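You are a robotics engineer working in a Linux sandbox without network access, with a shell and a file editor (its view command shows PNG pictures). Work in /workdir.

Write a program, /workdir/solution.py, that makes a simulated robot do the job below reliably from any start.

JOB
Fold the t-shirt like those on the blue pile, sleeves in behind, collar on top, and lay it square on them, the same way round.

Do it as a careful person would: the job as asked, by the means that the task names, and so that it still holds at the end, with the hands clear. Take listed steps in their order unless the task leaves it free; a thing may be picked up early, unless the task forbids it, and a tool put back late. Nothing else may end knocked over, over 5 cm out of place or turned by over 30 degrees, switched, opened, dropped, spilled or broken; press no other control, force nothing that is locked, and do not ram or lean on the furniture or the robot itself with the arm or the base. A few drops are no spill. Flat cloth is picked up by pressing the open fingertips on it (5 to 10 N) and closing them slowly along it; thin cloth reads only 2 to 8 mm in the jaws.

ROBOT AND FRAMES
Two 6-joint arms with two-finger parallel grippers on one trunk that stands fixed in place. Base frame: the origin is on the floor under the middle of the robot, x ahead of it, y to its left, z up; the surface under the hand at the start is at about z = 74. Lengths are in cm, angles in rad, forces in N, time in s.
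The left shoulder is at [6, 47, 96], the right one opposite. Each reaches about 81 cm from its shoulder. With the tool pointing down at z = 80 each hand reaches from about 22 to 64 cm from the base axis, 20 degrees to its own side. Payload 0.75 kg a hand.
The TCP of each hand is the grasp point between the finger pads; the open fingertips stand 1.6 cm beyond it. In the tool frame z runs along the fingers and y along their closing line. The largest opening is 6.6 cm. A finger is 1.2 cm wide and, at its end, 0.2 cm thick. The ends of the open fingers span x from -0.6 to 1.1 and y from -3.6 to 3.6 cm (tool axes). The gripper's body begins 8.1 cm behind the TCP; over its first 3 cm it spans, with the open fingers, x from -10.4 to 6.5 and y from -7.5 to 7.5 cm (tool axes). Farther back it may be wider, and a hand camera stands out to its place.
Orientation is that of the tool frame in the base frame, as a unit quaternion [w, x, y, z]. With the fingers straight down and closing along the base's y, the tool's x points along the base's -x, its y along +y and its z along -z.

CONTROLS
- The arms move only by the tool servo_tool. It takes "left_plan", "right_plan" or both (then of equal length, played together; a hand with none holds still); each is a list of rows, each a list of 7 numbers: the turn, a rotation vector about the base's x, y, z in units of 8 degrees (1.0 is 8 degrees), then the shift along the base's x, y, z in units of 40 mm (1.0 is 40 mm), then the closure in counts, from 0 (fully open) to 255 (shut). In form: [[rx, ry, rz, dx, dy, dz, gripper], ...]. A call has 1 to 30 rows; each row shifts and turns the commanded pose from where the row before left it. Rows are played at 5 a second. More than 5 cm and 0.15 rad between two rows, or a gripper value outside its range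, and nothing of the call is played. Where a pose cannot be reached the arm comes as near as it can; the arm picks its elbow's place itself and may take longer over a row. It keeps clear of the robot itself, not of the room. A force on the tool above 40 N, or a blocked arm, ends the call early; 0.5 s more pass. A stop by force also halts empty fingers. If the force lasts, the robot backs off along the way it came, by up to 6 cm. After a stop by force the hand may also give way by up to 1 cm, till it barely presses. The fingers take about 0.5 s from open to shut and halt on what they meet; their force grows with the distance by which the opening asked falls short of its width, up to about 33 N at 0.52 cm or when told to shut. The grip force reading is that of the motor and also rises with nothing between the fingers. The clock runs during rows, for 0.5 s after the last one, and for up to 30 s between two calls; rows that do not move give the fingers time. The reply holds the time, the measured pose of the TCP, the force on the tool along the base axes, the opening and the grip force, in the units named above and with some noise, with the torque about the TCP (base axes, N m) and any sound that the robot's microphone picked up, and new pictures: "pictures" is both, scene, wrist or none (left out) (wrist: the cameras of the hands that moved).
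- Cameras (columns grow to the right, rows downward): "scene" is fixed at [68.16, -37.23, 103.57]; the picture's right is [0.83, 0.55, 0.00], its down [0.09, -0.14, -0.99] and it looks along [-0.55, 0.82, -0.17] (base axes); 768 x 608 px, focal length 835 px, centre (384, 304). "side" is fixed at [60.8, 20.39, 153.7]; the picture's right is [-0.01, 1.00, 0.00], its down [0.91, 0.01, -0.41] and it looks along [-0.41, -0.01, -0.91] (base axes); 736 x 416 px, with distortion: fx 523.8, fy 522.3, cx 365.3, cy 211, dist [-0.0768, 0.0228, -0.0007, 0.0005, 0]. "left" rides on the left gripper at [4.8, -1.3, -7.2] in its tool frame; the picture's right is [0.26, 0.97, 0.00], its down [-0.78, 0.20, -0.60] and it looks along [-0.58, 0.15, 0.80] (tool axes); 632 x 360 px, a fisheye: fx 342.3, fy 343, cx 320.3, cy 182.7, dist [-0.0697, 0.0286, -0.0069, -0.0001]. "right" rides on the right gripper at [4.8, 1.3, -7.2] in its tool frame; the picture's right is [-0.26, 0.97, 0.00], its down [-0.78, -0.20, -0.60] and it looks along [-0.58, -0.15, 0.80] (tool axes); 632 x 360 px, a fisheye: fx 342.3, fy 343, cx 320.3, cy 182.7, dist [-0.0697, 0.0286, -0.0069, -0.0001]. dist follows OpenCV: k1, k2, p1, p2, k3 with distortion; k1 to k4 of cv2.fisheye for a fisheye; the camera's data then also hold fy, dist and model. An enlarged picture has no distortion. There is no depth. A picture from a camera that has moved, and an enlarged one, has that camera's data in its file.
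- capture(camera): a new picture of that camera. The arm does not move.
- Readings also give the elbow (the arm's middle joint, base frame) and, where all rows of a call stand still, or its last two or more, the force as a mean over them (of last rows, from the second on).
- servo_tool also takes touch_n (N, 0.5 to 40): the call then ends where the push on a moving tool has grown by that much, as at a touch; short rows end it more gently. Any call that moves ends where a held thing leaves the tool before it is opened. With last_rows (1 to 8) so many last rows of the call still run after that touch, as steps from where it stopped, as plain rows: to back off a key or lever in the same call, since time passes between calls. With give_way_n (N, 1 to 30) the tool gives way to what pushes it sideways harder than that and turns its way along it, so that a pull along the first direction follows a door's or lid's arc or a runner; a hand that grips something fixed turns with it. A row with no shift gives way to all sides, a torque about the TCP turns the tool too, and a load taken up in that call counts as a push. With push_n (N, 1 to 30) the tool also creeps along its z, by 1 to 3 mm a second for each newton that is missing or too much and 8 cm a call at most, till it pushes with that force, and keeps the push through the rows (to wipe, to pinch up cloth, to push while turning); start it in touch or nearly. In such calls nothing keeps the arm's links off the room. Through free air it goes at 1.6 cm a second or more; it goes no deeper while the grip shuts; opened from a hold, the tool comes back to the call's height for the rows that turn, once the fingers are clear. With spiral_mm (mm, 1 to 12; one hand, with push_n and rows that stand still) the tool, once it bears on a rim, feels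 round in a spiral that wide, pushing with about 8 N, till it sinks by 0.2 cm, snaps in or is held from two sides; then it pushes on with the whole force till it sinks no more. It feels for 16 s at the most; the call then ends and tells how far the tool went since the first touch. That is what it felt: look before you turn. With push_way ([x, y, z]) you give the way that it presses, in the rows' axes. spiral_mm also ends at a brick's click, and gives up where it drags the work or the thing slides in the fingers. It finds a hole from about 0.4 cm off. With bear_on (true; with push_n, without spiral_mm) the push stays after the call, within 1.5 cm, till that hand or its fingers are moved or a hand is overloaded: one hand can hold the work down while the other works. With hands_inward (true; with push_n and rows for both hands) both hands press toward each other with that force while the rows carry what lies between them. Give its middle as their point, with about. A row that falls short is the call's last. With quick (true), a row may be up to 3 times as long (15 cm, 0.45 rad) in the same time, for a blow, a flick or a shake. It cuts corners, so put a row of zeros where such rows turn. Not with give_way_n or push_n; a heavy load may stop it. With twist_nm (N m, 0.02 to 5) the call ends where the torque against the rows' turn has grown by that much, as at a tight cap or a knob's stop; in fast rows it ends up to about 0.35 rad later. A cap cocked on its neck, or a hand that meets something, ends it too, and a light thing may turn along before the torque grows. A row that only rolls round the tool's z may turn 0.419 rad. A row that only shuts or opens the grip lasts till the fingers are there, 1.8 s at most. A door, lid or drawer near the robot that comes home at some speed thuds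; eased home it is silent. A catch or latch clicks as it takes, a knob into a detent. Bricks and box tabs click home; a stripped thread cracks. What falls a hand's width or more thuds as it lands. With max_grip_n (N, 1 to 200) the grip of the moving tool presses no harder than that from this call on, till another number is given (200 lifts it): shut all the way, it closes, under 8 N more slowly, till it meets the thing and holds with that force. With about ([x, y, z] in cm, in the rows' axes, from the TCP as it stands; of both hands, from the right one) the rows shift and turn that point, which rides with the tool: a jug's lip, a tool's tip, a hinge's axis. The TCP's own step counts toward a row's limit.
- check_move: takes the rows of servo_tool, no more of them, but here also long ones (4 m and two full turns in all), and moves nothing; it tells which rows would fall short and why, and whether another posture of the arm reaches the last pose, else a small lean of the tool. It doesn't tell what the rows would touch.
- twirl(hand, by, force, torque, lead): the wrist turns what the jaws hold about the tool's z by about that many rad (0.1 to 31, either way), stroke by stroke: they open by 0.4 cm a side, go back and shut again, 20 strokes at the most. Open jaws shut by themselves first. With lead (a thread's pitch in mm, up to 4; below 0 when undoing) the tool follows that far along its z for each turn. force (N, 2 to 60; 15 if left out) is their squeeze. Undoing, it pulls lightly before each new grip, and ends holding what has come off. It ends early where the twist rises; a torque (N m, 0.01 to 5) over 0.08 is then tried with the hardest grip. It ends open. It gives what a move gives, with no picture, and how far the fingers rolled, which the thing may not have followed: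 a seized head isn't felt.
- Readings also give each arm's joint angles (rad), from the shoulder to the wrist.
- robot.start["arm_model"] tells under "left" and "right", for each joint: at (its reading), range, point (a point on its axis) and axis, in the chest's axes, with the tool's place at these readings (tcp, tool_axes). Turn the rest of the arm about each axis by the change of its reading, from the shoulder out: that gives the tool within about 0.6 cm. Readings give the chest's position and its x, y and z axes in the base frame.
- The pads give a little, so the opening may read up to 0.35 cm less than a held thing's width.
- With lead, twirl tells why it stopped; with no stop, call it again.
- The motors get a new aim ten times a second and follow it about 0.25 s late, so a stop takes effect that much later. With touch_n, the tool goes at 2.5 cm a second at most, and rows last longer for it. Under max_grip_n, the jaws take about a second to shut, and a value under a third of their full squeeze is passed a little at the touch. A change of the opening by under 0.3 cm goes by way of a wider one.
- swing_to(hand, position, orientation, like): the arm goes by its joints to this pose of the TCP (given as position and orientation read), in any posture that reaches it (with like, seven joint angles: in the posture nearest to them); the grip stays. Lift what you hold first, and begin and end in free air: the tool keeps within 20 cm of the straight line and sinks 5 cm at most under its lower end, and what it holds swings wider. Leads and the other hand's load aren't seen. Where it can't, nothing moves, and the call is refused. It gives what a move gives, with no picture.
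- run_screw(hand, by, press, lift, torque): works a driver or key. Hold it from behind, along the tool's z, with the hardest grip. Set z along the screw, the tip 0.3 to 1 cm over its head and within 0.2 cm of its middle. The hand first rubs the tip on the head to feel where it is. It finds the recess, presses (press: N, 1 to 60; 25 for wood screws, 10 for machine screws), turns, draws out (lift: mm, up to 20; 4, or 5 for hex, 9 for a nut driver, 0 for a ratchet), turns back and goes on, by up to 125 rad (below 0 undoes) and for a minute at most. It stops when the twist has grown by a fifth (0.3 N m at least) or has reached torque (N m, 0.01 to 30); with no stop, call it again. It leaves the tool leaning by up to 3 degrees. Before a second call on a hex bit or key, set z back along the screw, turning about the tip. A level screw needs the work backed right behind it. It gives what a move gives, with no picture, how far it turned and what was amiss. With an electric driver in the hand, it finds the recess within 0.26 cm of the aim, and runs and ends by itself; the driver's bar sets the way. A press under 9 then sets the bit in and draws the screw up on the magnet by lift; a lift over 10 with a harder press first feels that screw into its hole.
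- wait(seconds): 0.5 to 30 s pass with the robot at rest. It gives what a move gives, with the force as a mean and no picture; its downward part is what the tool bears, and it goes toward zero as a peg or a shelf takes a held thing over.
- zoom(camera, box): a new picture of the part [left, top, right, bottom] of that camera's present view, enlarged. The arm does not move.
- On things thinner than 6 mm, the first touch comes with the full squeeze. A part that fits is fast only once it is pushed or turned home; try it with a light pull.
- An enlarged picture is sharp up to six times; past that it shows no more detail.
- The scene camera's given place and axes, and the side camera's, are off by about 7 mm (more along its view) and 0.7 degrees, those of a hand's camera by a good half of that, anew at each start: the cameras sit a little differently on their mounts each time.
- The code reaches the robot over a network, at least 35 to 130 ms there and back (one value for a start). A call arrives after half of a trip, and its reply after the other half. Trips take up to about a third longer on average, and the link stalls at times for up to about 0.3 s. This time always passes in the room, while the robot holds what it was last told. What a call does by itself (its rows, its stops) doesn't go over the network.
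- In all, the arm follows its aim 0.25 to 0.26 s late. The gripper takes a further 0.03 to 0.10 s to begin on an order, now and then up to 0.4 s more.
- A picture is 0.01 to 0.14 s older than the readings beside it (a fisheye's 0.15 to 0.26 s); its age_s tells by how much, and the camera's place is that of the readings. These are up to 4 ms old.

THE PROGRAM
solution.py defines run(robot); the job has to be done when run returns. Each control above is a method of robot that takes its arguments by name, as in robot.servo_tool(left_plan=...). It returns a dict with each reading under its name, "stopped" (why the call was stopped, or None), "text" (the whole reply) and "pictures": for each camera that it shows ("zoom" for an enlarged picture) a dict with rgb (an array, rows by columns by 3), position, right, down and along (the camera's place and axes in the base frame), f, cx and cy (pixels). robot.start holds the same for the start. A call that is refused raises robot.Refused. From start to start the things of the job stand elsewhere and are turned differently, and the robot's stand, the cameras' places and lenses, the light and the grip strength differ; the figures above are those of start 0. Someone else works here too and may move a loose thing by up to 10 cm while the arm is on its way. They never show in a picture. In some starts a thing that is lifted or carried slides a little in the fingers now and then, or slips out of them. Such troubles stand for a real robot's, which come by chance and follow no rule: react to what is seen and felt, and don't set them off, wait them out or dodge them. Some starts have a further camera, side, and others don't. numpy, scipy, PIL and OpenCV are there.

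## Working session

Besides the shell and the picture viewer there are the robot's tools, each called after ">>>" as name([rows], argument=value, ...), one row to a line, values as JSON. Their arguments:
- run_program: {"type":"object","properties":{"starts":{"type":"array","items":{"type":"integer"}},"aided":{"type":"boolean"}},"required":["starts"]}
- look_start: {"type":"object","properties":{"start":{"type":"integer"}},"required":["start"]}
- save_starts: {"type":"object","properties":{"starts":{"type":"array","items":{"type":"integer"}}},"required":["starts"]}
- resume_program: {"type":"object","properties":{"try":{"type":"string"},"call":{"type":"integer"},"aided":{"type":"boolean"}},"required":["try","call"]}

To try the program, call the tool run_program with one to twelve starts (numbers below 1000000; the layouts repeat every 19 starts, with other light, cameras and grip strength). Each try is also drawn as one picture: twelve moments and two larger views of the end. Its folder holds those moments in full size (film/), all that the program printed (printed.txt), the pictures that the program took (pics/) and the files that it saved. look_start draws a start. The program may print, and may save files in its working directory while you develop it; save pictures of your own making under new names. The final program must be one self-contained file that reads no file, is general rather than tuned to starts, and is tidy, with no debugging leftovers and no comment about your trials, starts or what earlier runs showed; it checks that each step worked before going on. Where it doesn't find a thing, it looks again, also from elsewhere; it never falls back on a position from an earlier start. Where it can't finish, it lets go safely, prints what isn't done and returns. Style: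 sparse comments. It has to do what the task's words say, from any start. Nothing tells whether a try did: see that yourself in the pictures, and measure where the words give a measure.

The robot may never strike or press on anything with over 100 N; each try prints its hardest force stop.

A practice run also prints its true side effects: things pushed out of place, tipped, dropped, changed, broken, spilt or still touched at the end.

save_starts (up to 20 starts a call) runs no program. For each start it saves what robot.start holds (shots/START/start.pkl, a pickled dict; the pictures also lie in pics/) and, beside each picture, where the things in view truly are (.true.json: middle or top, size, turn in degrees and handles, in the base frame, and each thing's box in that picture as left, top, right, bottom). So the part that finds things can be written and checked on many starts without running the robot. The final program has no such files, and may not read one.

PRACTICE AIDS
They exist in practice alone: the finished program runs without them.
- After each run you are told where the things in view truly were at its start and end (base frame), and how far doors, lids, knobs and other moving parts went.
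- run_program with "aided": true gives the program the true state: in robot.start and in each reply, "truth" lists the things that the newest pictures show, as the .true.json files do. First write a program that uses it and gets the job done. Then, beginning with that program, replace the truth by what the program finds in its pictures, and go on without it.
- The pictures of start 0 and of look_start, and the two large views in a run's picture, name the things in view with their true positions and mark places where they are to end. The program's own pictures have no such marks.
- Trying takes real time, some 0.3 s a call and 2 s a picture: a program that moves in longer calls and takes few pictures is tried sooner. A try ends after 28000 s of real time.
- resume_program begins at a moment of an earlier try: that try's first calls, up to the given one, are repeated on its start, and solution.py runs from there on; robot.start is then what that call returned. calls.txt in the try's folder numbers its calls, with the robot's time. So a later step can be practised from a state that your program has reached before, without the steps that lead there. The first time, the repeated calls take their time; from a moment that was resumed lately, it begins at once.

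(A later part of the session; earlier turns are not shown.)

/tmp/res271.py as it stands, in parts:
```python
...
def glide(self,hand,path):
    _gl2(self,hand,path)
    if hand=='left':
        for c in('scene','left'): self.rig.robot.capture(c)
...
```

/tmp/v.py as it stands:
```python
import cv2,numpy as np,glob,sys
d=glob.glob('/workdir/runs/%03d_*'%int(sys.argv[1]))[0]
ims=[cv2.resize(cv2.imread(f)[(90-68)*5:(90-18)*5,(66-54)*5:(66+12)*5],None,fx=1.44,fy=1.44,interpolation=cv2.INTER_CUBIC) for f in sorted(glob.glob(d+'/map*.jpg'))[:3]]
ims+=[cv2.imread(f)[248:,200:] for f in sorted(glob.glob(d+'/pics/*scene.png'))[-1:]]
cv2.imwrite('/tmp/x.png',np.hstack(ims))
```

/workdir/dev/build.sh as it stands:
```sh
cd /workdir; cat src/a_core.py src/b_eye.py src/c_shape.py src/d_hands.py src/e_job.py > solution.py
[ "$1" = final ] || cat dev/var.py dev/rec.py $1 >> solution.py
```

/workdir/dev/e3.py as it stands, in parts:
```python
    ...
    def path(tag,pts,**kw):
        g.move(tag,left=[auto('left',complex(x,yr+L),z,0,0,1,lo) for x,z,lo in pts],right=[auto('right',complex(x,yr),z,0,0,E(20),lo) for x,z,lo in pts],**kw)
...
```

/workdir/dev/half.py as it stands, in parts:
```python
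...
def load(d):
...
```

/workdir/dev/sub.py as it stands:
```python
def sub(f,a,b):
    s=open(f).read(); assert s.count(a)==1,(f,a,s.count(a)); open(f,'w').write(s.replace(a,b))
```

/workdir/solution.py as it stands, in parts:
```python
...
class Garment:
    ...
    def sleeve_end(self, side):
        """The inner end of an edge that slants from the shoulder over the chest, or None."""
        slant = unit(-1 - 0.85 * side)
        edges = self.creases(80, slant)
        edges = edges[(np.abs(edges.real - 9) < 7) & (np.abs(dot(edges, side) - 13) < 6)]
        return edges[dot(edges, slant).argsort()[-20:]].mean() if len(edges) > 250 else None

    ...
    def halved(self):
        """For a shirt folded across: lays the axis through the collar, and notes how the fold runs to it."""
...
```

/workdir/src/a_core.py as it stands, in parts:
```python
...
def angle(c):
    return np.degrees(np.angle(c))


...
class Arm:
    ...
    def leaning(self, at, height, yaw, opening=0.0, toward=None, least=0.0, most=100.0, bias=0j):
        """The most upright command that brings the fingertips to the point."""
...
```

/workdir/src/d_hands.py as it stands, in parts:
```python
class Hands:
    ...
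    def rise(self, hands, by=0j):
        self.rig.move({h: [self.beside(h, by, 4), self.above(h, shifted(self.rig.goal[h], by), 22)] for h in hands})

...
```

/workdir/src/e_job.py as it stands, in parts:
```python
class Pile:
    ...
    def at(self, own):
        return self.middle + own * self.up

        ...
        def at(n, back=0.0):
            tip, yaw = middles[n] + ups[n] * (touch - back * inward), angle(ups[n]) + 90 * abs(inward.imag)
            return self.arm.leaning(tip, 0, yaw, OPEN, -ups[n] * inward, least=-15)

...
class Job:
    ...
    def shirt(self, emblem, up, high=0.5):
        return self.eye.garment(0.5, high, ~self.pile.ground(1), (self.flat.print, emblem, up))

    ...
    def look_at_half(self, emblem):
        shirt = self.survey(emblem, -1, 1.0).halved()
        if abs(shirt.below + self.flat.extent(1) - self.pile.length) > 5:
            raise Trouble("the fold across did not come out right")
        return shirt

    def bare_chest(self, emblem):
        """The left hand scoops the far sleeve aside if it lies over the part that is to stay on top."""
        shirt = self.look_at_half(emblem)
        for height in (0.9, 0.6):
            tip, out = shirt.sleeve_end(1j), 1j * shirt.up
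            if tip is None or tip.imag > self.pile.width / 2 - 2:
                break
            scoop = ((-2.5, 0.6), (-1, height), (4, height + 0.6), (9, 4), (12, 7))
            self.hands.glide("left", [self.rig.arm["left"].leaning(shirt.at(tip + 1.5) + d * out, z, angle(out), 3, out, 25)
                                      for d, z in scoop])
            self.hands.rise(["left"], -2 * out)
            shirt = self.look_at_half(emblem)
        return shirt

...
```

View /tmp/x.png

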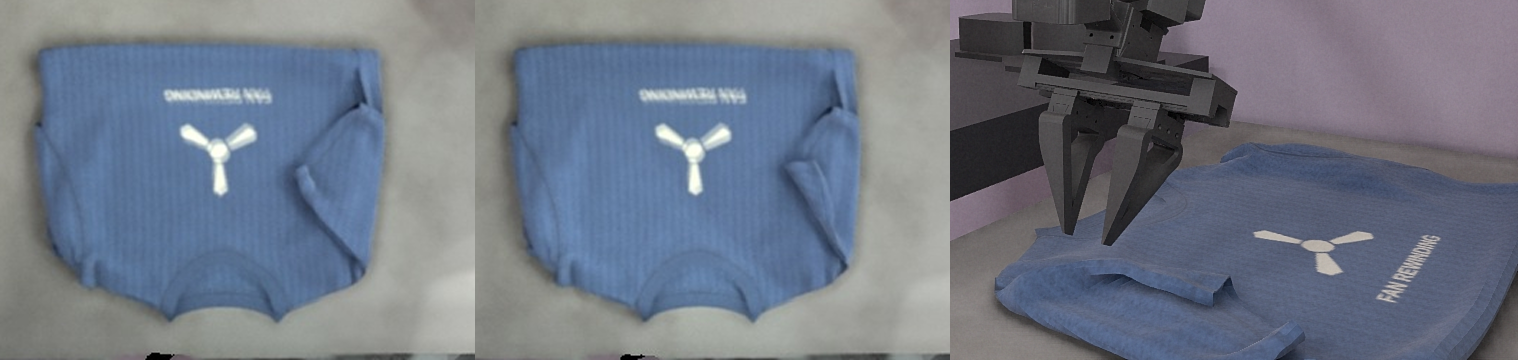

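```bash
cd /workdir && python - <<'E'
import sys
sys.path.insert(0,'dev')
from sub import sub
sub('src/e_job.py','''        shirt = self.look_at_half(emblem)
        for height in (0.9, 0.6):
''','''        arm, shirt = self.rig.arm["left"], self.look_at_half(emblem)
        for _ in range(2):
''')
sub('src/e_job.py','''            scoop = ((-2.5, 0.6), (-1, height), (4, height + 0.6), (9, 4), (12, 7))
            self.hands.glide("left", [self.rig.arm["left"].leaning(shirt.at(tip + 1.5) + d * out, z, angle(out), 3, out, 25)
                                      for d, z in scoop])
            self.hands.rise(["left"], -2 * out)
''','''            self.hands.glide("left", [arm.leaning(shirt.at(tip + 0.5) + gone * out, height, angle(out), 3, out, 25)
                                      for gone, height in ((-2.5, 0.6), (-1, 0.9), (9, 2), (14, 3.5))])
            self.hands.rise(["left"])
''')
E
sh dev/build.sh /tmp/res271.py; python -c "import solution"
```

```text
(no output)
```

>>> resume_program(try="034_start271", call=67, aided=true)

```text
start 271: the program ran to its end; ended at 132 s after 35 calls; force stops 0; side effects: none; picture: runs/036_start271/film.png
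truly, at the start (base frame, cm): blue work t-shirt middle [47.9, 11.4, 74.7], its own corners (two of the hem, then the upper outer ends) [[49.0, 22.1, 76.7], [32.5, 40.2, 74.2], [41.1, 2.6, 77.1], [59.4, -8.5, 76.2]], the middle of its top edge [43.3, -18.3, 74.2], 67% lying open
truly, at the end (base frame, cm): blue work t-shirt middle [45.1, 24.4, 74.8], its own corners (two of the hem, then the upper outer ends) [[34.9, 11.8, 74.2], [34.6, 47.9, 74.7], [43.6, 45.2, 74.5], [43.6, 2.7, 76.8]], the middle of its top edge [25.9, 23.4, 74.2], 48% lying open
```

```bash
cd /workdir && sh dev/build.sh final; d=$(ls -d runs/036_*); grep "HALF\|SLEEVE\|GLIDE\|STOP\|TROUB" $d/out.txt | cut -c1-170; python /tmp/v.py 36; awk 'length>120' solution.py
```

```text
   HALF below 14.6 skew -2.6 print -0.8 axis 0.5 collar [23.3+7.6j 23.1-7.6j] emblem -0.5j hems [12.2+11.j  12.2-25.1j]
SLEEVE (5.720496331682351+8.760902388384745j)
GLIDE r47-59 floor -0.1/-0.1(6N) gap 0.6 F6
   HALF below 14.6 skew -2.8 print -0.8 axis 0.6 collar [23.3+7.5j 23.1-7.5j] emblem -0.6j hems [12.2+10.9j 12.1-25.2j]
SLEEVE (2.7184270833548285+13.95073608040097j)
```

View /tmp/x.png

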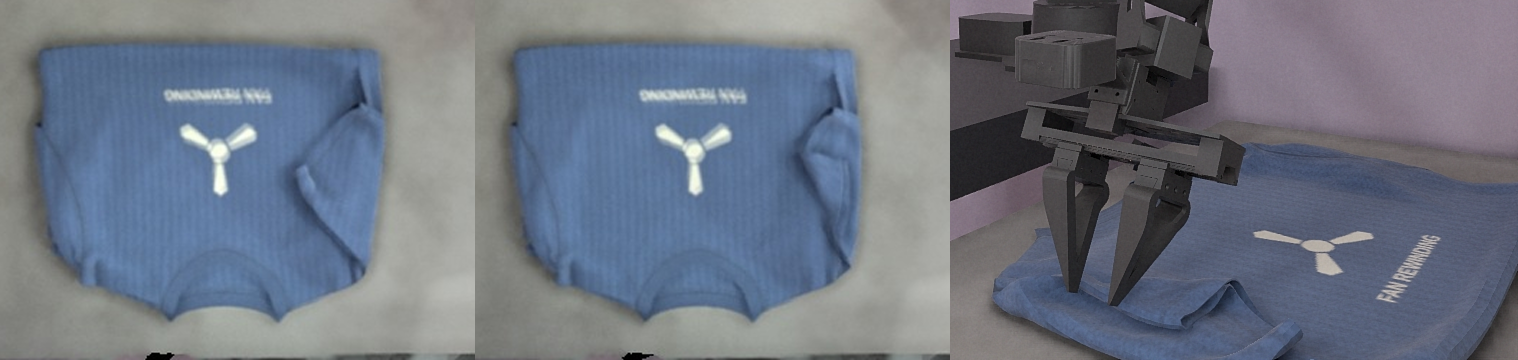

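>>> run_program(starts=[276,277,278,279,280,281,282,283,284,285])

```text
start 276: the program ran to its end; ended at 285 s after 207 calls; force stops 1, the hardest at 40 N; side effects: none; picture: runs/037_start276/film.png
truly, at the start (base frame, cm): blue work t-shirt middle [44.3, 10.8, 74.7], its own corners (two of the hem, then the upper outer ends) [[43.9, 21.5, 76.7], [25.1, 37.2, 74.2], [38.8, 1.1, 77.1], [58.4, -7.3, 76.2]], the middle of its top edge [43.9, -19.3, 74.2], 67% lying open
truly, at the end (base frame, cm): blue work t-shirt middle [37.9, -45.1, 79.1], its own corners (two of the hem, then the upper outer ends) [[51.8, -38.7, 79.1], [49.3, -48.0, 78.2], [40.7, -41.0, 78.0], [41.9, -47.4, 79.4]], the middle of its top edge [56.4, -45.5, 78.1], 29% lying open; folded blue t-shirt middle [40.9, -44.6, 76.9], turned -92.0 degrees; folded blue t-shirt middle [42.0, -44.5, 74.9], turned -93.0 degrees
truly, parts that move: mailer left inner wall turns from 90 (shut) to 0 (open) degrees: -0 at the start, -0 to -0 on the way, -0 at the end; mailer left outer wall turns from 90 (shut) to 0 (open) degrees: -0 at the start, -0 to -0 on the way, -0 at the end

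start 277: the program ran to its end; ended at 243 s after 176 calls; force stops 0; side effects: none; picture: runs/037_start277/film.png
truly, at the start (base frame, cm): blue work t-shirt middle [44.8, 13.6, 74.7], its own corners (two of the hem, then the upper outer ends) [[45.3, 24.3, 76.7], [27.7, 41.4, 74.2], [38.6, 4.4, 77.1], [57.6, -5.5, 76.2]], the middle of its top edge [42.2, -16.3, 74.2], 68% lying open
truly, at the end (base frame, cm): blue work t-shirt middle [45.0, -43.1, 79.1], its own corners (two of the hem, then the upper outer ends) [[54.1, -32.1, 79.4], [57.3, -41.6, 78.0], [48.3, -40.6, 78.0], [49.9, -45.0, 79.2]], the middle of its top edge [63.4, -40.8, 78.1], 29% lying open; folded blue t-shirt middle [46.4, -42.6, 76.9], turned -86.0 degrees
truly, parts that move: mailer left inner wall turns from 90 (shut) to 0 (open) degrees: -0 at the start, -0 to -0 on the way, -0 at the end; mailer left wall top turns from 90 (shut) to 0 (open) degrees: -0 at the start, -0 to -0 on the way, -0 at the end; mailer left outer wall turns from 90 (shut) to 0 (open) degrees: -0 at the start, -0 to -0 on the way, -0 at the end; mailer left front ear turns from 90 (shut) to 0 (open) degrees: -0 at the start, -0 to -0 on the way, -0 at the end

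start 278: the program ran to its end; ended at 260 s after 177 calls; force stops 0; side effects: none; picture: runs/037_start278/film.png
truly, at the start (base frame, cm): blue work t-shirt middle [47.5, 13.4, 74.7], its own corners (two of the hem, then the upper outer ends) [[49.2, 24.0, 76.7], [33.7, 43.1, 74.2], [40.2, 5.0, 77.1], [57.9, -7.0, 76.2]], the middle of its top edge [41.3, -16.0, 74.2], 68% lying open
truly, at the end (base frame, cm): blue work t-shirt middle [44.0, -47.4, 79.0], its own corners (two of the hem, then the upper outer ends) [[58.5, -39.6, 78.1], [55.5, -46.6, 78.2], [45.0, -42.6, 78.0], [49.6, -48.0, 78.7]], the middle of its top edge [62.1, -47.5, 78.1], 30% lying open; folded blue t-shirt middle [46.0, -47.5, 76.9], turned -88.0 degrees
truly, parts that move: mailer left inner wall turns from 90 (shut) to 0 (open) degrees: -0 at the start, -0 to -0 on the way, -0 at the end; mailer left wall top turns from 90 (shut) to 0 (open) degrees: -0 at the start, -0 to -0 on the way, -0 at the end; mailer left outer wall turns from 90 (shut) to 0 (open) degrees: -0 at the start, -0 to -0 on the way, -0 at the end; mailer left front ear turns from 90 (shut) to 0 (open) degrees: -0 at the start, -0 to -0 on the way, -0 at the end; mailer back wall turns from 90 (shut) to 0 (open) degrees: -0 at the start, -0 to -0 on the way, -0 at the end

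start 279: the program ran to its end; ended at 247 s after 184 calls; force stops 0; side effects: none; picture: runs/037_start279/film.png
truly, at the start (base frame, cm): blue work t-shirt middle [45.2, 13.7, 74.7], its own corners (two of the hem, then the upper outer ends) [[44.3, 24.4, 76.7], [24.6, 39.0, 74.2], [40.3, 3.8, 77.1], [60.4, -3.5, 76.2]], the middle of its top edge [46.6, -16.3, 74.2], 67% lying open
truly, at the end (base frame, cm): blue work t-shirt middle [41.4, -44.4, 79.1], its own corners (two of the hem, then the upper outer ends) [[54.7, -34.3, 78.1], [50.7, -42.4, 79.5], [42.3, -39.5, 78.0], [47.1, -42.5, 80.1]], the middle of its top edge [60.2, -44.1, 78.1], 30% lying open; folded blue t-shirt middle [44.7, -44.1, 76.9], turned -85.0 degrees
truly, parts that move: mailer left inner wall turns from 90 (shut) to 0 (open) degrees: -0 at the start, -0 to -0 on the way, -0 at the end; mailer left front ear turns from 90 (shut) to 0 (open) degrees: -0 at the start, -0 to -0 on the way, -0 at the end

start 280: the program ran to its end; ended at 242 s after 176 calls; force stops 0; side effects: none; picture: runs/037_start280/film.png
truly, at the start (base frame, cm): blue work t-shirt middle [49.1, 14.0, 74.7], its own corners (two of the hem, then the upper outer ends) [[50.0, 24.7, 76.7], [33.3, 42.6, 74.2], [42.4, 5.1, 77.1], [60.9, -5.7, 76.2]], the middle of its top edge [45.0, -15.8, 74.2], 67% lying open
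truly, at the end (base frame, cm): blue work t-shirt middle [41.4, -47.6, 79.0], its own corners (two of the hem, then the upper outer ends) [[52.2, -45.6, 78.5], [52.4, -51.4, 78.7], [45.2, -44.3, 78.0], [47.6, -51.0, 79.8]], the middle of its top edge [60.9, -46.1, 78.1], 30% lying open
truly, parts that move: mailer left inner wall turns from 90 (shut) to 0 (open) degrees: -0 at the start, -0 to -0 on the way, -0 at the end; mailer left wall top turns from 90 (shut) to 0 (open) degrees: -0 at the start, -0 to -0 on the way, -0 at the end; mailer left outer wall turns from 90 (shut) to 0 (open) degrees: -0 at the start, -0 to -0 on the way, -0 at the end; mailer left front ear turns from 90 (shut) to 0 (open) degrees: -0 at the start, -0 to -0 on the way, -0 at the end

start 281: the program ran to its end; ended at 259 s after 189 calls; force stops 0; side effects: none; picture: runs/037_start281/film.png
truly, at the start (base frame, cm): blue work t-shirt middle [47.8, 13.0, 74.7], its own corners (two of the hem, then the upper outer ends) [[46.4, 23.6, 76.7], [25.9, 37.3, 74.2], [43.4, 2.8, 77.1], [63.8, -3.5, 76.2]], the middle of its top edge [50.6, -16.9, 74.2], 67% lying open
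truly, at the end (base frame, cm): blue work t-shirt middle [40.4, -47.3, 79.2], its own corners (two of the hem, then the upper outer ends) [[53.7, -35.3, 78.1], [49.1, -41.7, 78.4], [39.9, -45.9, 78.0], [43.9, -48.2, 80.1]], the middle of its top edge [58.8, -45.5, 78.1], 28% lying open
truly, parts that move: mailer left inner wall turns from 90 (shut) to 0 (open) degrees: -0 at the start, -0 to -0 on the way, -0 at the end; mailer back wall turns from 90 (shut) to 0 (open) degrees: -0 at the start, -0 to -0 on the way, -0 at the end; mailer left wall top turns from 90 (shut) to 0 (open) degrees: -0 at the start, -0 to -0 on the way, -0 at the end; mailer left outer wall turns from 90 (shut) to 0 (open) degrees: -0 at the start, -0 to -0 on the way, -0 at the end; mailer left back ear turns from 90 (shut) to 0 (open) degrees: 0 at the start, 0 to 0 on the way, 0 at the end; mailer left front ear turns from 90 (shut) to 0 (open) degrees: -0 at the start, -0 to -0 on the way, -0 at the end; mailer front wall turns from 90 (shut) to 0 (open) degrees: 0 at the start, 0 to 0 on the way, 0 at the end; mailer tuck flap turns from 90 (shut) to 0 (open) degrees: -0 at the start, -0 to -0 on the way, -0 at the end

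start 282: the program ran to its end; ended at 247 s after 179 calls; force stops 0; side effects: none; picture: runs/037_start282/film.png
truly, at the start (base frame, cm): blue work t-shirt middle [46.4, 13.5, 74.7], its own corners (two of the hem, then the upper outer ends) [[45.2, 24.2, 76.7], [25.1, 38.3, 74.2], [41.7, 3.5, 77.1], [62.0, -3.3, 76.2]], the middle of its top edge [48.5, -16.4, 74.2], 68% lying open
truly, at the end (base frame, cm): blue work t-shirt middle [49.5, -43.3, 79.1], its own corners (two of the hem, then the upper outer ends) [[62.1, -35.8, 78.2], [61.7, -46.2, 78.6], [51.9, -41.1, 78.0], [48.0, -40.5, 79.7]], the middle of its top edge [68.3, -39.6, 78.1], 31% lying open
truly, parts that move: mailer left inner wall turns from 90 (shut) to 0 (open) degrees: -0 at the start, -0 to -0 on the way, -0 at the end; mailer left wall top turns from 90 (shut) to 0 (open) degrees: -0 at the start, -0 to -0 on the way, -0 at the end; mailer left outer wall turns from 90 (shut) to 0 (open) degrees: -0 at the start, -0 to -0 on the way, -0 at the end; mailer left front ear turns from 90 (shut) to 0 (open) degrees: -0 at the start, -0 to -0 on the way, -0 at the end

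start 283: the program ran to its end; ended at 248 s after 167 calls; force stops 0; side effects: none; picture: runs/037_start283/film.png
truly, at the start (base frame, cm): blue work t-shirt middle [47.7, 14.5, 74.7], its own corners (two of the hem, then the upper outer ends) [[49.4, 25.0, 76.7], [33.9, 44.1, 74.2], [40.4, 6.0, 77.1], [58.1, -6.0, 76.2]], the middle of its top edge [41.5, -15.0, 74.2], 67% lying open
truly, at the end (base frame, cm): blue work t-shirt middle [40.9, -48.6, 79.0], its own corners (two of the hem, then the upper outer ends) [[52.0, -41.4, 78.0], [53.5, -48.8, 78.1], [42.1, -45.0, 78.0], [48.1, -50.1, 79.2]], the middle of its top edge [58.9, -43.4, 78.1], 31% lying open; folded blue t-shirt middle [43.7, -47.2, 76.9], turned -72.0 degrees
truly, parts that move: mailer left inner wall turns from 90 (shut) to 0 (open) degrees: -0 at the start, -0 to -0 on the way, -0 at the end; mailer left wall top turns from 90 (shut) to 0 (open) degrees: -0 at the start, -0 to -0 on the way, -0 at the end; mailer left outer wall turns from 90 (shut) to 0 (open) degrees: -0 at the start, -0 to -0 on the way, -0 at the end; mailer left front ear turns from 90 (shut) to 0 (open) degrees: -0 at the start, -0 to -0 on the way, -0 at the end; mailer front wall turns from 90 (shut) to 0 (open) degrees: 0 at the start, 0 to 0 on the way, 0 at the end; mailer left lid wing turns from 90 (shut) to 0 (open) degrees: 0 at the start, 0 to 0 on the way, 0 at the end

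start 284: the program ran to its end; ended at 232 s after 174 calls; force stops 0; side effects: none; picture: runs/037_start284/film.png
truly, at the start (base frame, cm): blue work t-shirt middle [47.7, 16.0, 74.7], its own corners (two of the hem, then the upper outer ends) [[47.0, 26.7, 76.7], [27.5, 41.7, 74.2], [42.6, 6.2, 77.1], [62.6, -1.5, 76.2]], the middle of its top edge [48.5, -14.0, 74.2], 67% lying open
truly, at the end (base frame, cm): blue work t-shirt middle [40.5, -41.5, 79.0], its own corners (two of the hem, then the upper outer ends) [[53.9, -36.5, 78.1], [51.1, -43.2, 78.3], [43.3, -36.1, 78.0], [45.4, -43.5, 78.5]], the middle of its top edge [59.4, -39.1, 78.1], 31% lying open
truly, parts that move: mailer left inner wall turns from 90 (shut) to 0 (open) degrees: -0 at the start, -0 to -0 on the way, -0 at the end; mailer left wall top turns from 90 (shut) to 0 (open) degrees: -0 at the start, -0 to -0 on the way, -0 at the end; mailer left outer wall turns from 90 (shut) to 0 (open) degrees: -0 at the start, -0 to -0 on the way, -0 at the end; mailer left front ear turns from 90 (shut) to 0 (open) degrees: -0 at the start, -0 to -0 on the way, -0 at the end; mailer left back ear turns from 90 (shut) to 0 (open) degrees: 0 at the start, 0 to 0 on the way, 0 at the end; mailer left lid wing turns from 90 (shut) to 0 (open) degrees: 0 at the start, 0 to 0 on the way, 0 at the end; mailer front wall turns from 90 (shut) to 0 (open) degrees: 0 at the start, 0 to 0 on the way, 0 at the end; mailer lid turns from 90 (shut) to 0 (open) degrees: -0 at the start, -0 to -0 on the way, -0 at the end

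start 285: the program ran to its end; ended at 239 s after 178 calls; force stops 0; side effects: none; picture: runs/037_start285/film.png
truly, at the start (base frame, cm): blue work t-shirt middle [47.1, 19.2, 74.7], its own corners (two of the hem, then the upper outer ends) [[48.1, 29.9, 76.7], [31.4, 47.9, 74.2], [40.4, 10.3, 77.1], [58.8, -0.5, 76.2]], the middle of its top edge [42.9, -10.5, 74.2], 67% lying open
truly, at the end (base frame, cm): blue work t-shirt middle [43.0, -42.2, 79.1], its own corners (two of the hem, then the upper outer ends) [[56.8, -37.0, 78.1], [54.0, -43.2, 78.5], [43.9, -41.5, 78.0], [47.6, -39.4, 80.4]], the middle of its top edge [61.6, -44.2, 78.1], 30% lying open; folded blue t-shirt middle [45.4, -42.6, 76.9], turned -97.0 degrees
truly, parts that move: mailer left inner wall turns from 90 (shut) to 0 (open) degrees: -0 at the start, -0 to -0 on the way, -0 at the end; mailer left wall top turns from 90 (shut) to 0 (open) degrees: -0 at the start, -0 to -0 on the way, -0 at the end; mailer left outer wall turns from 90 (shut) to 0 (open) degrees: -0 at the start, -0 to -0 on the way, -0 at the end; mailer left front ear turns from 90 (shut) to 0 (open) degrees: -0 at the start, -0 to -0 on the way, -0 at the end; mailer left back ear turns from 90 (shut) to 0 (open) degrees: 0 at the start, 0 to 0 on the way, 0 at the end; mailer front wall turns from 90 (shut) to 0 (open) degrees: 0 at the start, 0 to 0 on the way, 0 at the end; mailer left lid wing turns from 90 (shut) to 0 (open) degrees: 0 at the start, 0 to 0 on the way, 0 at the end
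```

```bash
cd /workdir && cat runs/037_*/printed.txt; python dev/off.py 37
```

```text
276 beyond collar/fold/left/right  -1.6   0.3   0.3   0.0  fold L/M/R 18.7 18.7 18.3  size 36.2 x 29.0 turn -0.4  hull [16.4 18.6 14.4 14. ]
277 beyond collar/fold/left/right   0.3  -0.3   1.3  -0.3  fold L/M/R 18.2 17.7 16.7  size 36.6 x 29.5 turn  4.4  hull [17.9 17.8 15.1 13.8]
278 beyond collar/fold/left/right  -0.6   0.2   1.9  -0.1  fold L/M/R 17.8 17.9 18.6  size 37.5 x 30.0 turn  1.3  hull [17.1 18.1 15.9 13.9]
279 beyond collar/fold/left/right  -0.9   1.3   1.7  -0.1  fold L/M/R 18.4 19.2 20.0  size 38.1 x 29.8 turn  1.4  hull [16.4 19.3 15.6 14. ]
280 beyond collar/fold/left/right  -1.7   2.4  -0.1   0.6  fold L/M/R 20.4 20.2 21.1  size 38.3 x 29.2 turn  0.0  hull [16.2 20.2 14.  14.7]
281 beyond collar/fold/left/right   0.2  -0.3   1.3  -0.6  fold L/M/R 17.4 18.1 17.7  size 37.6 x 29.6 turn  1.1  hull [17.6 18.  15.2 13.4]
282 beyond collar/fold/left/right  -0.6   0.4   1.8  -0.1  fold L/M/R 19.0 18.9 18.9  size 37.6 x 30.1 turn  0.9  hull [17.  18.7 15.8 14. ]
283 beyond collar/fold/left/right  -0.9   1.3   0.7   0.6  fold L/M/R 19.1 18.8 20.0  size 38.2 x 29.9 turn  0.5  hull [16.8 19.1 14.8 14.6]
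284 beyond collar/fold/left/right  -1.5   1.2   1.5   0.1  fold L/M/R 18.7 19.2 19.8  size 36.9 x 30.1 turn -1.5  hull [16.3 19.4 15.2 13.8]
285 beyond collar/fold/left/right  -0.7   0.1   2.1  -0.1  fold L/M/R 18.6 18.3 18.7  size 37.1 x 30.4 turn  1.3  hull [17.1 18.3 15.8 14. ]
```

View /tmp/packet.png

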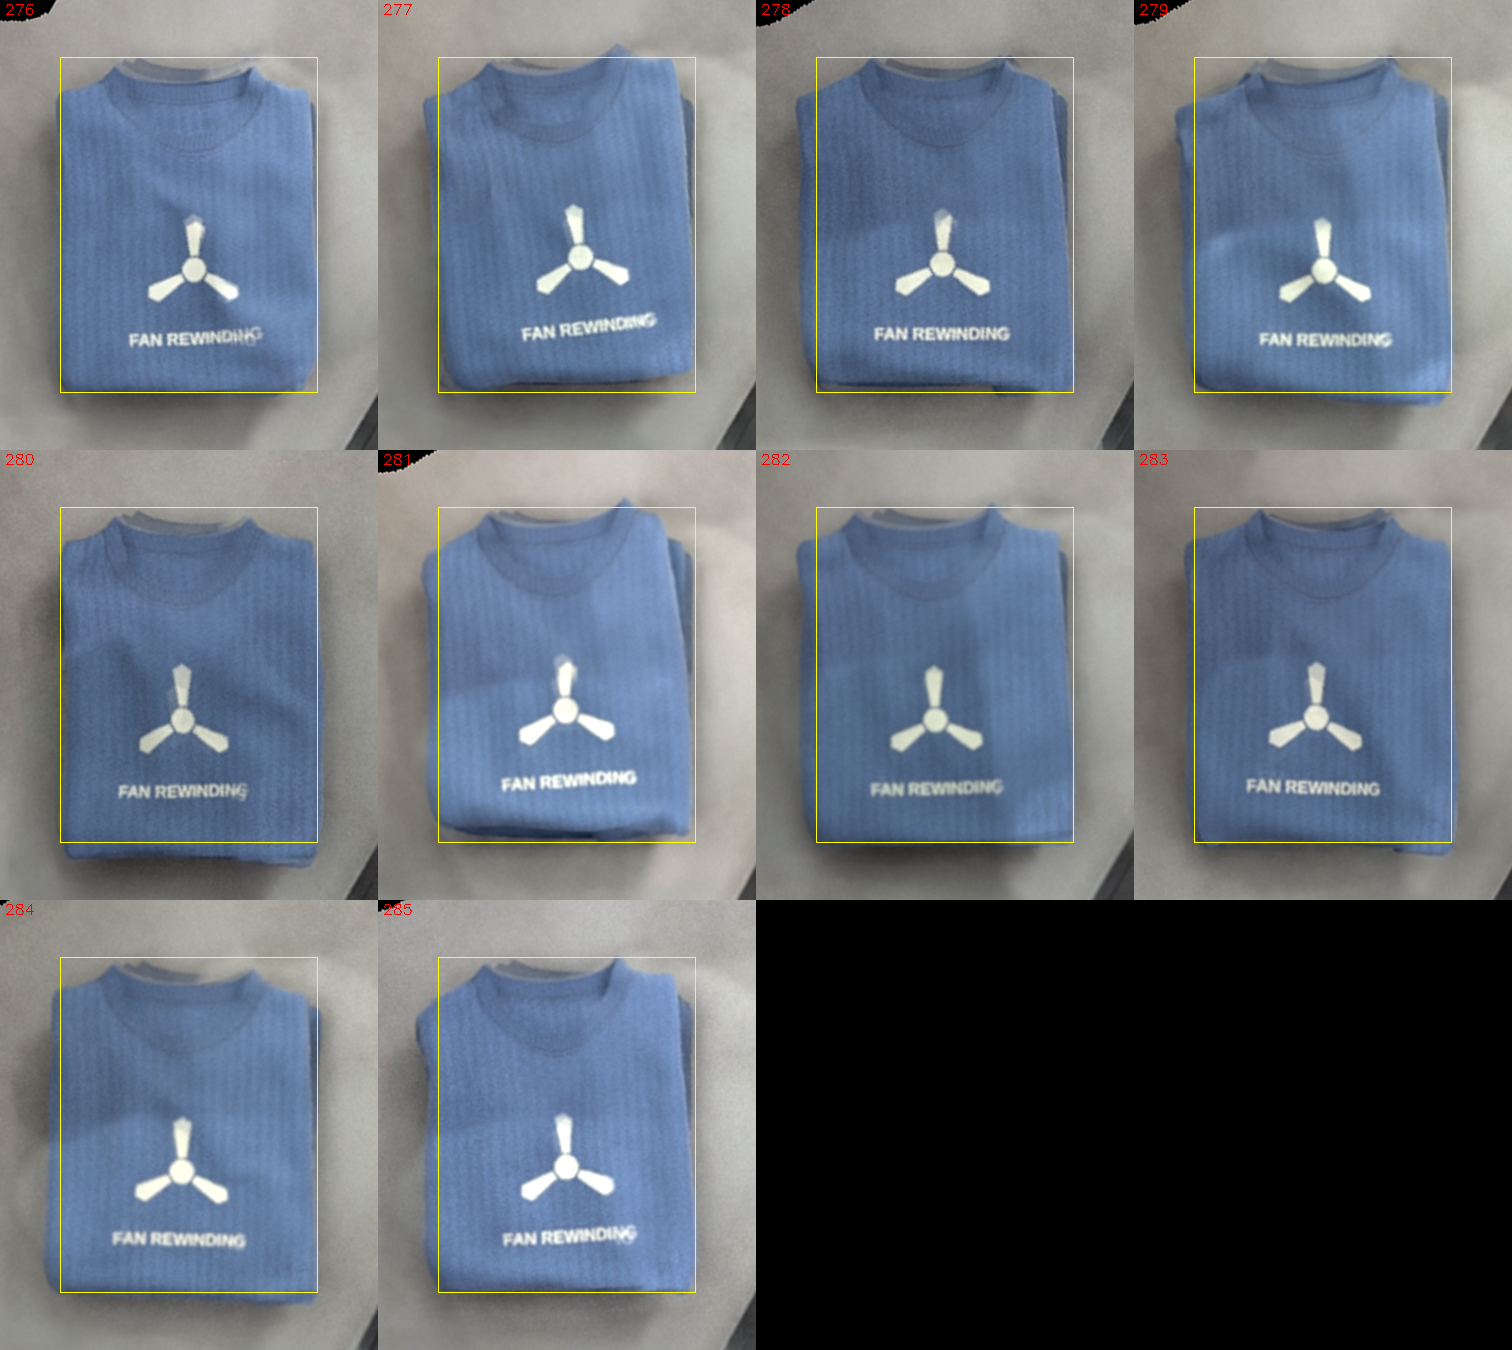

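```bash
cd /workdir && cmp solution.py runs/037_start276/solution.py && echo same; grep -n "open(\|print(\|pickle\|imwrite\|#" solution.py; python -m pyflakes solution.py 2>&1 | head -3; grep -v "servo_tool$\|capture$" runs/037_start276/calls.txt | head; for d in runs/037_*; do echo -n "${d#*start}:$(ls $d/pics/*left.png | wc -l) "; done; python - <<'E'
import cv2,glob,numpy as np
ims=[]
for d in sorted(glob.glob('runs/037_*')):
    im=cv2.resize(cv2.imread(d+'/film.png')[610:990,640:],None,fx=.7,fy=.7,interpolation=cv2.INTER_AREA); cv2.putText(im,d[-3:],(4,16),0,.6,(0,0,255),2); ims.append(im)
ims+=[ims[0]*0]*2
cv2.imwrite('/tmp/ends.png',np.vstack([np.hstack(ims[i:i+4]) for i in (0,4,8)]))
E
cat > /tmp/t.py <<'E'
import sys; sys.path[:0]=['/workdir','/workdir/dev']
from half import *
from multiprocessing import Pool
def f(d):
    n,job,pairs,views,P=load(d); o=[]
    for k in range(8,len(pairs)-8,4):
        job.eye.views=views(pairs[k:k+4]); o.append(job.shirt(47.4+24j,-1,1.0).halved().sleeve_end(1j))
    return n,len(pairs),o
with Pool(2) as p: print(*p.map(f,sorted(glob.glob('runs/037_*'))),sep='\n')
E
python /tmp/t.py
```

```text
same
521:        self.emblem, self.up = self.match_print(pale, *guess) if guess else self.read_print(pale > 0.4)
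526:    def read_print(ink):
539:    def match_print(self, pale, pattern, emblem, up):
1091:        # The hem is brushed over the table, sideways and then forward, so that its corners spread.
1202:            print(f"Not done: {aim}; {trouble}.")
python3.13: No module named pyflakes
276:26 277:27 278:26 279:27 280:26 281:25 282:25 283:26 284:25 285:27 (276, 20, [None])
(277, 20, [np.complex128(2.654715258564185+12.367106553604932j)])
(278, 20, [None])
(279, 20, [None])
(280, 20, [None])
(281, 20, [None])
(282, 20, [None])
(283, 20, [None])
(284, 20, [None])
(285, 20, [None])
```

View /tmp/ends.png

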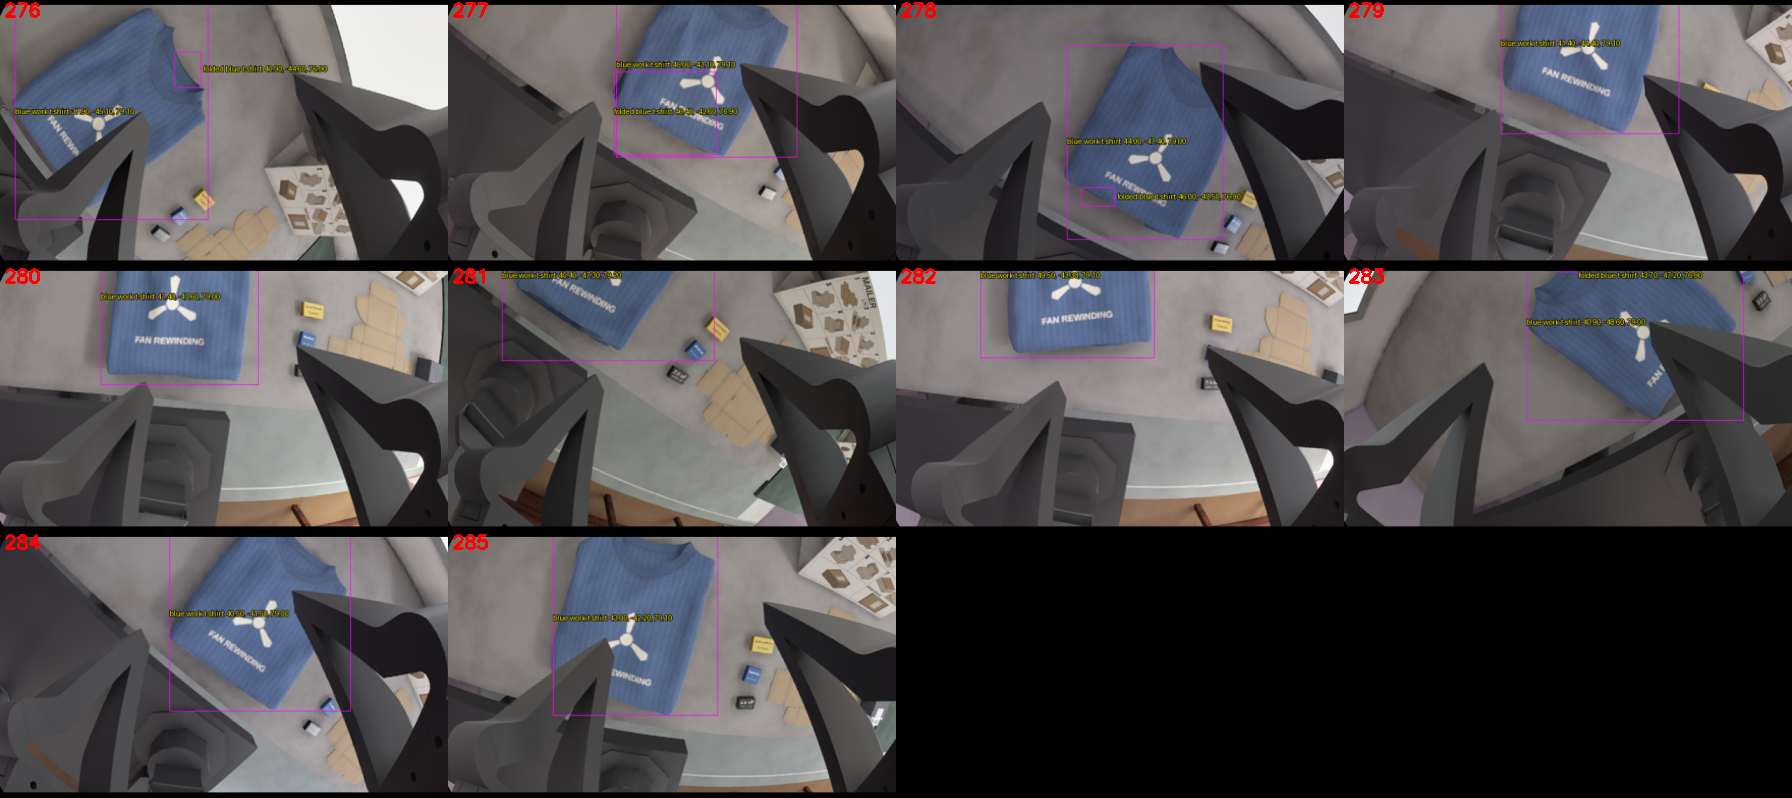

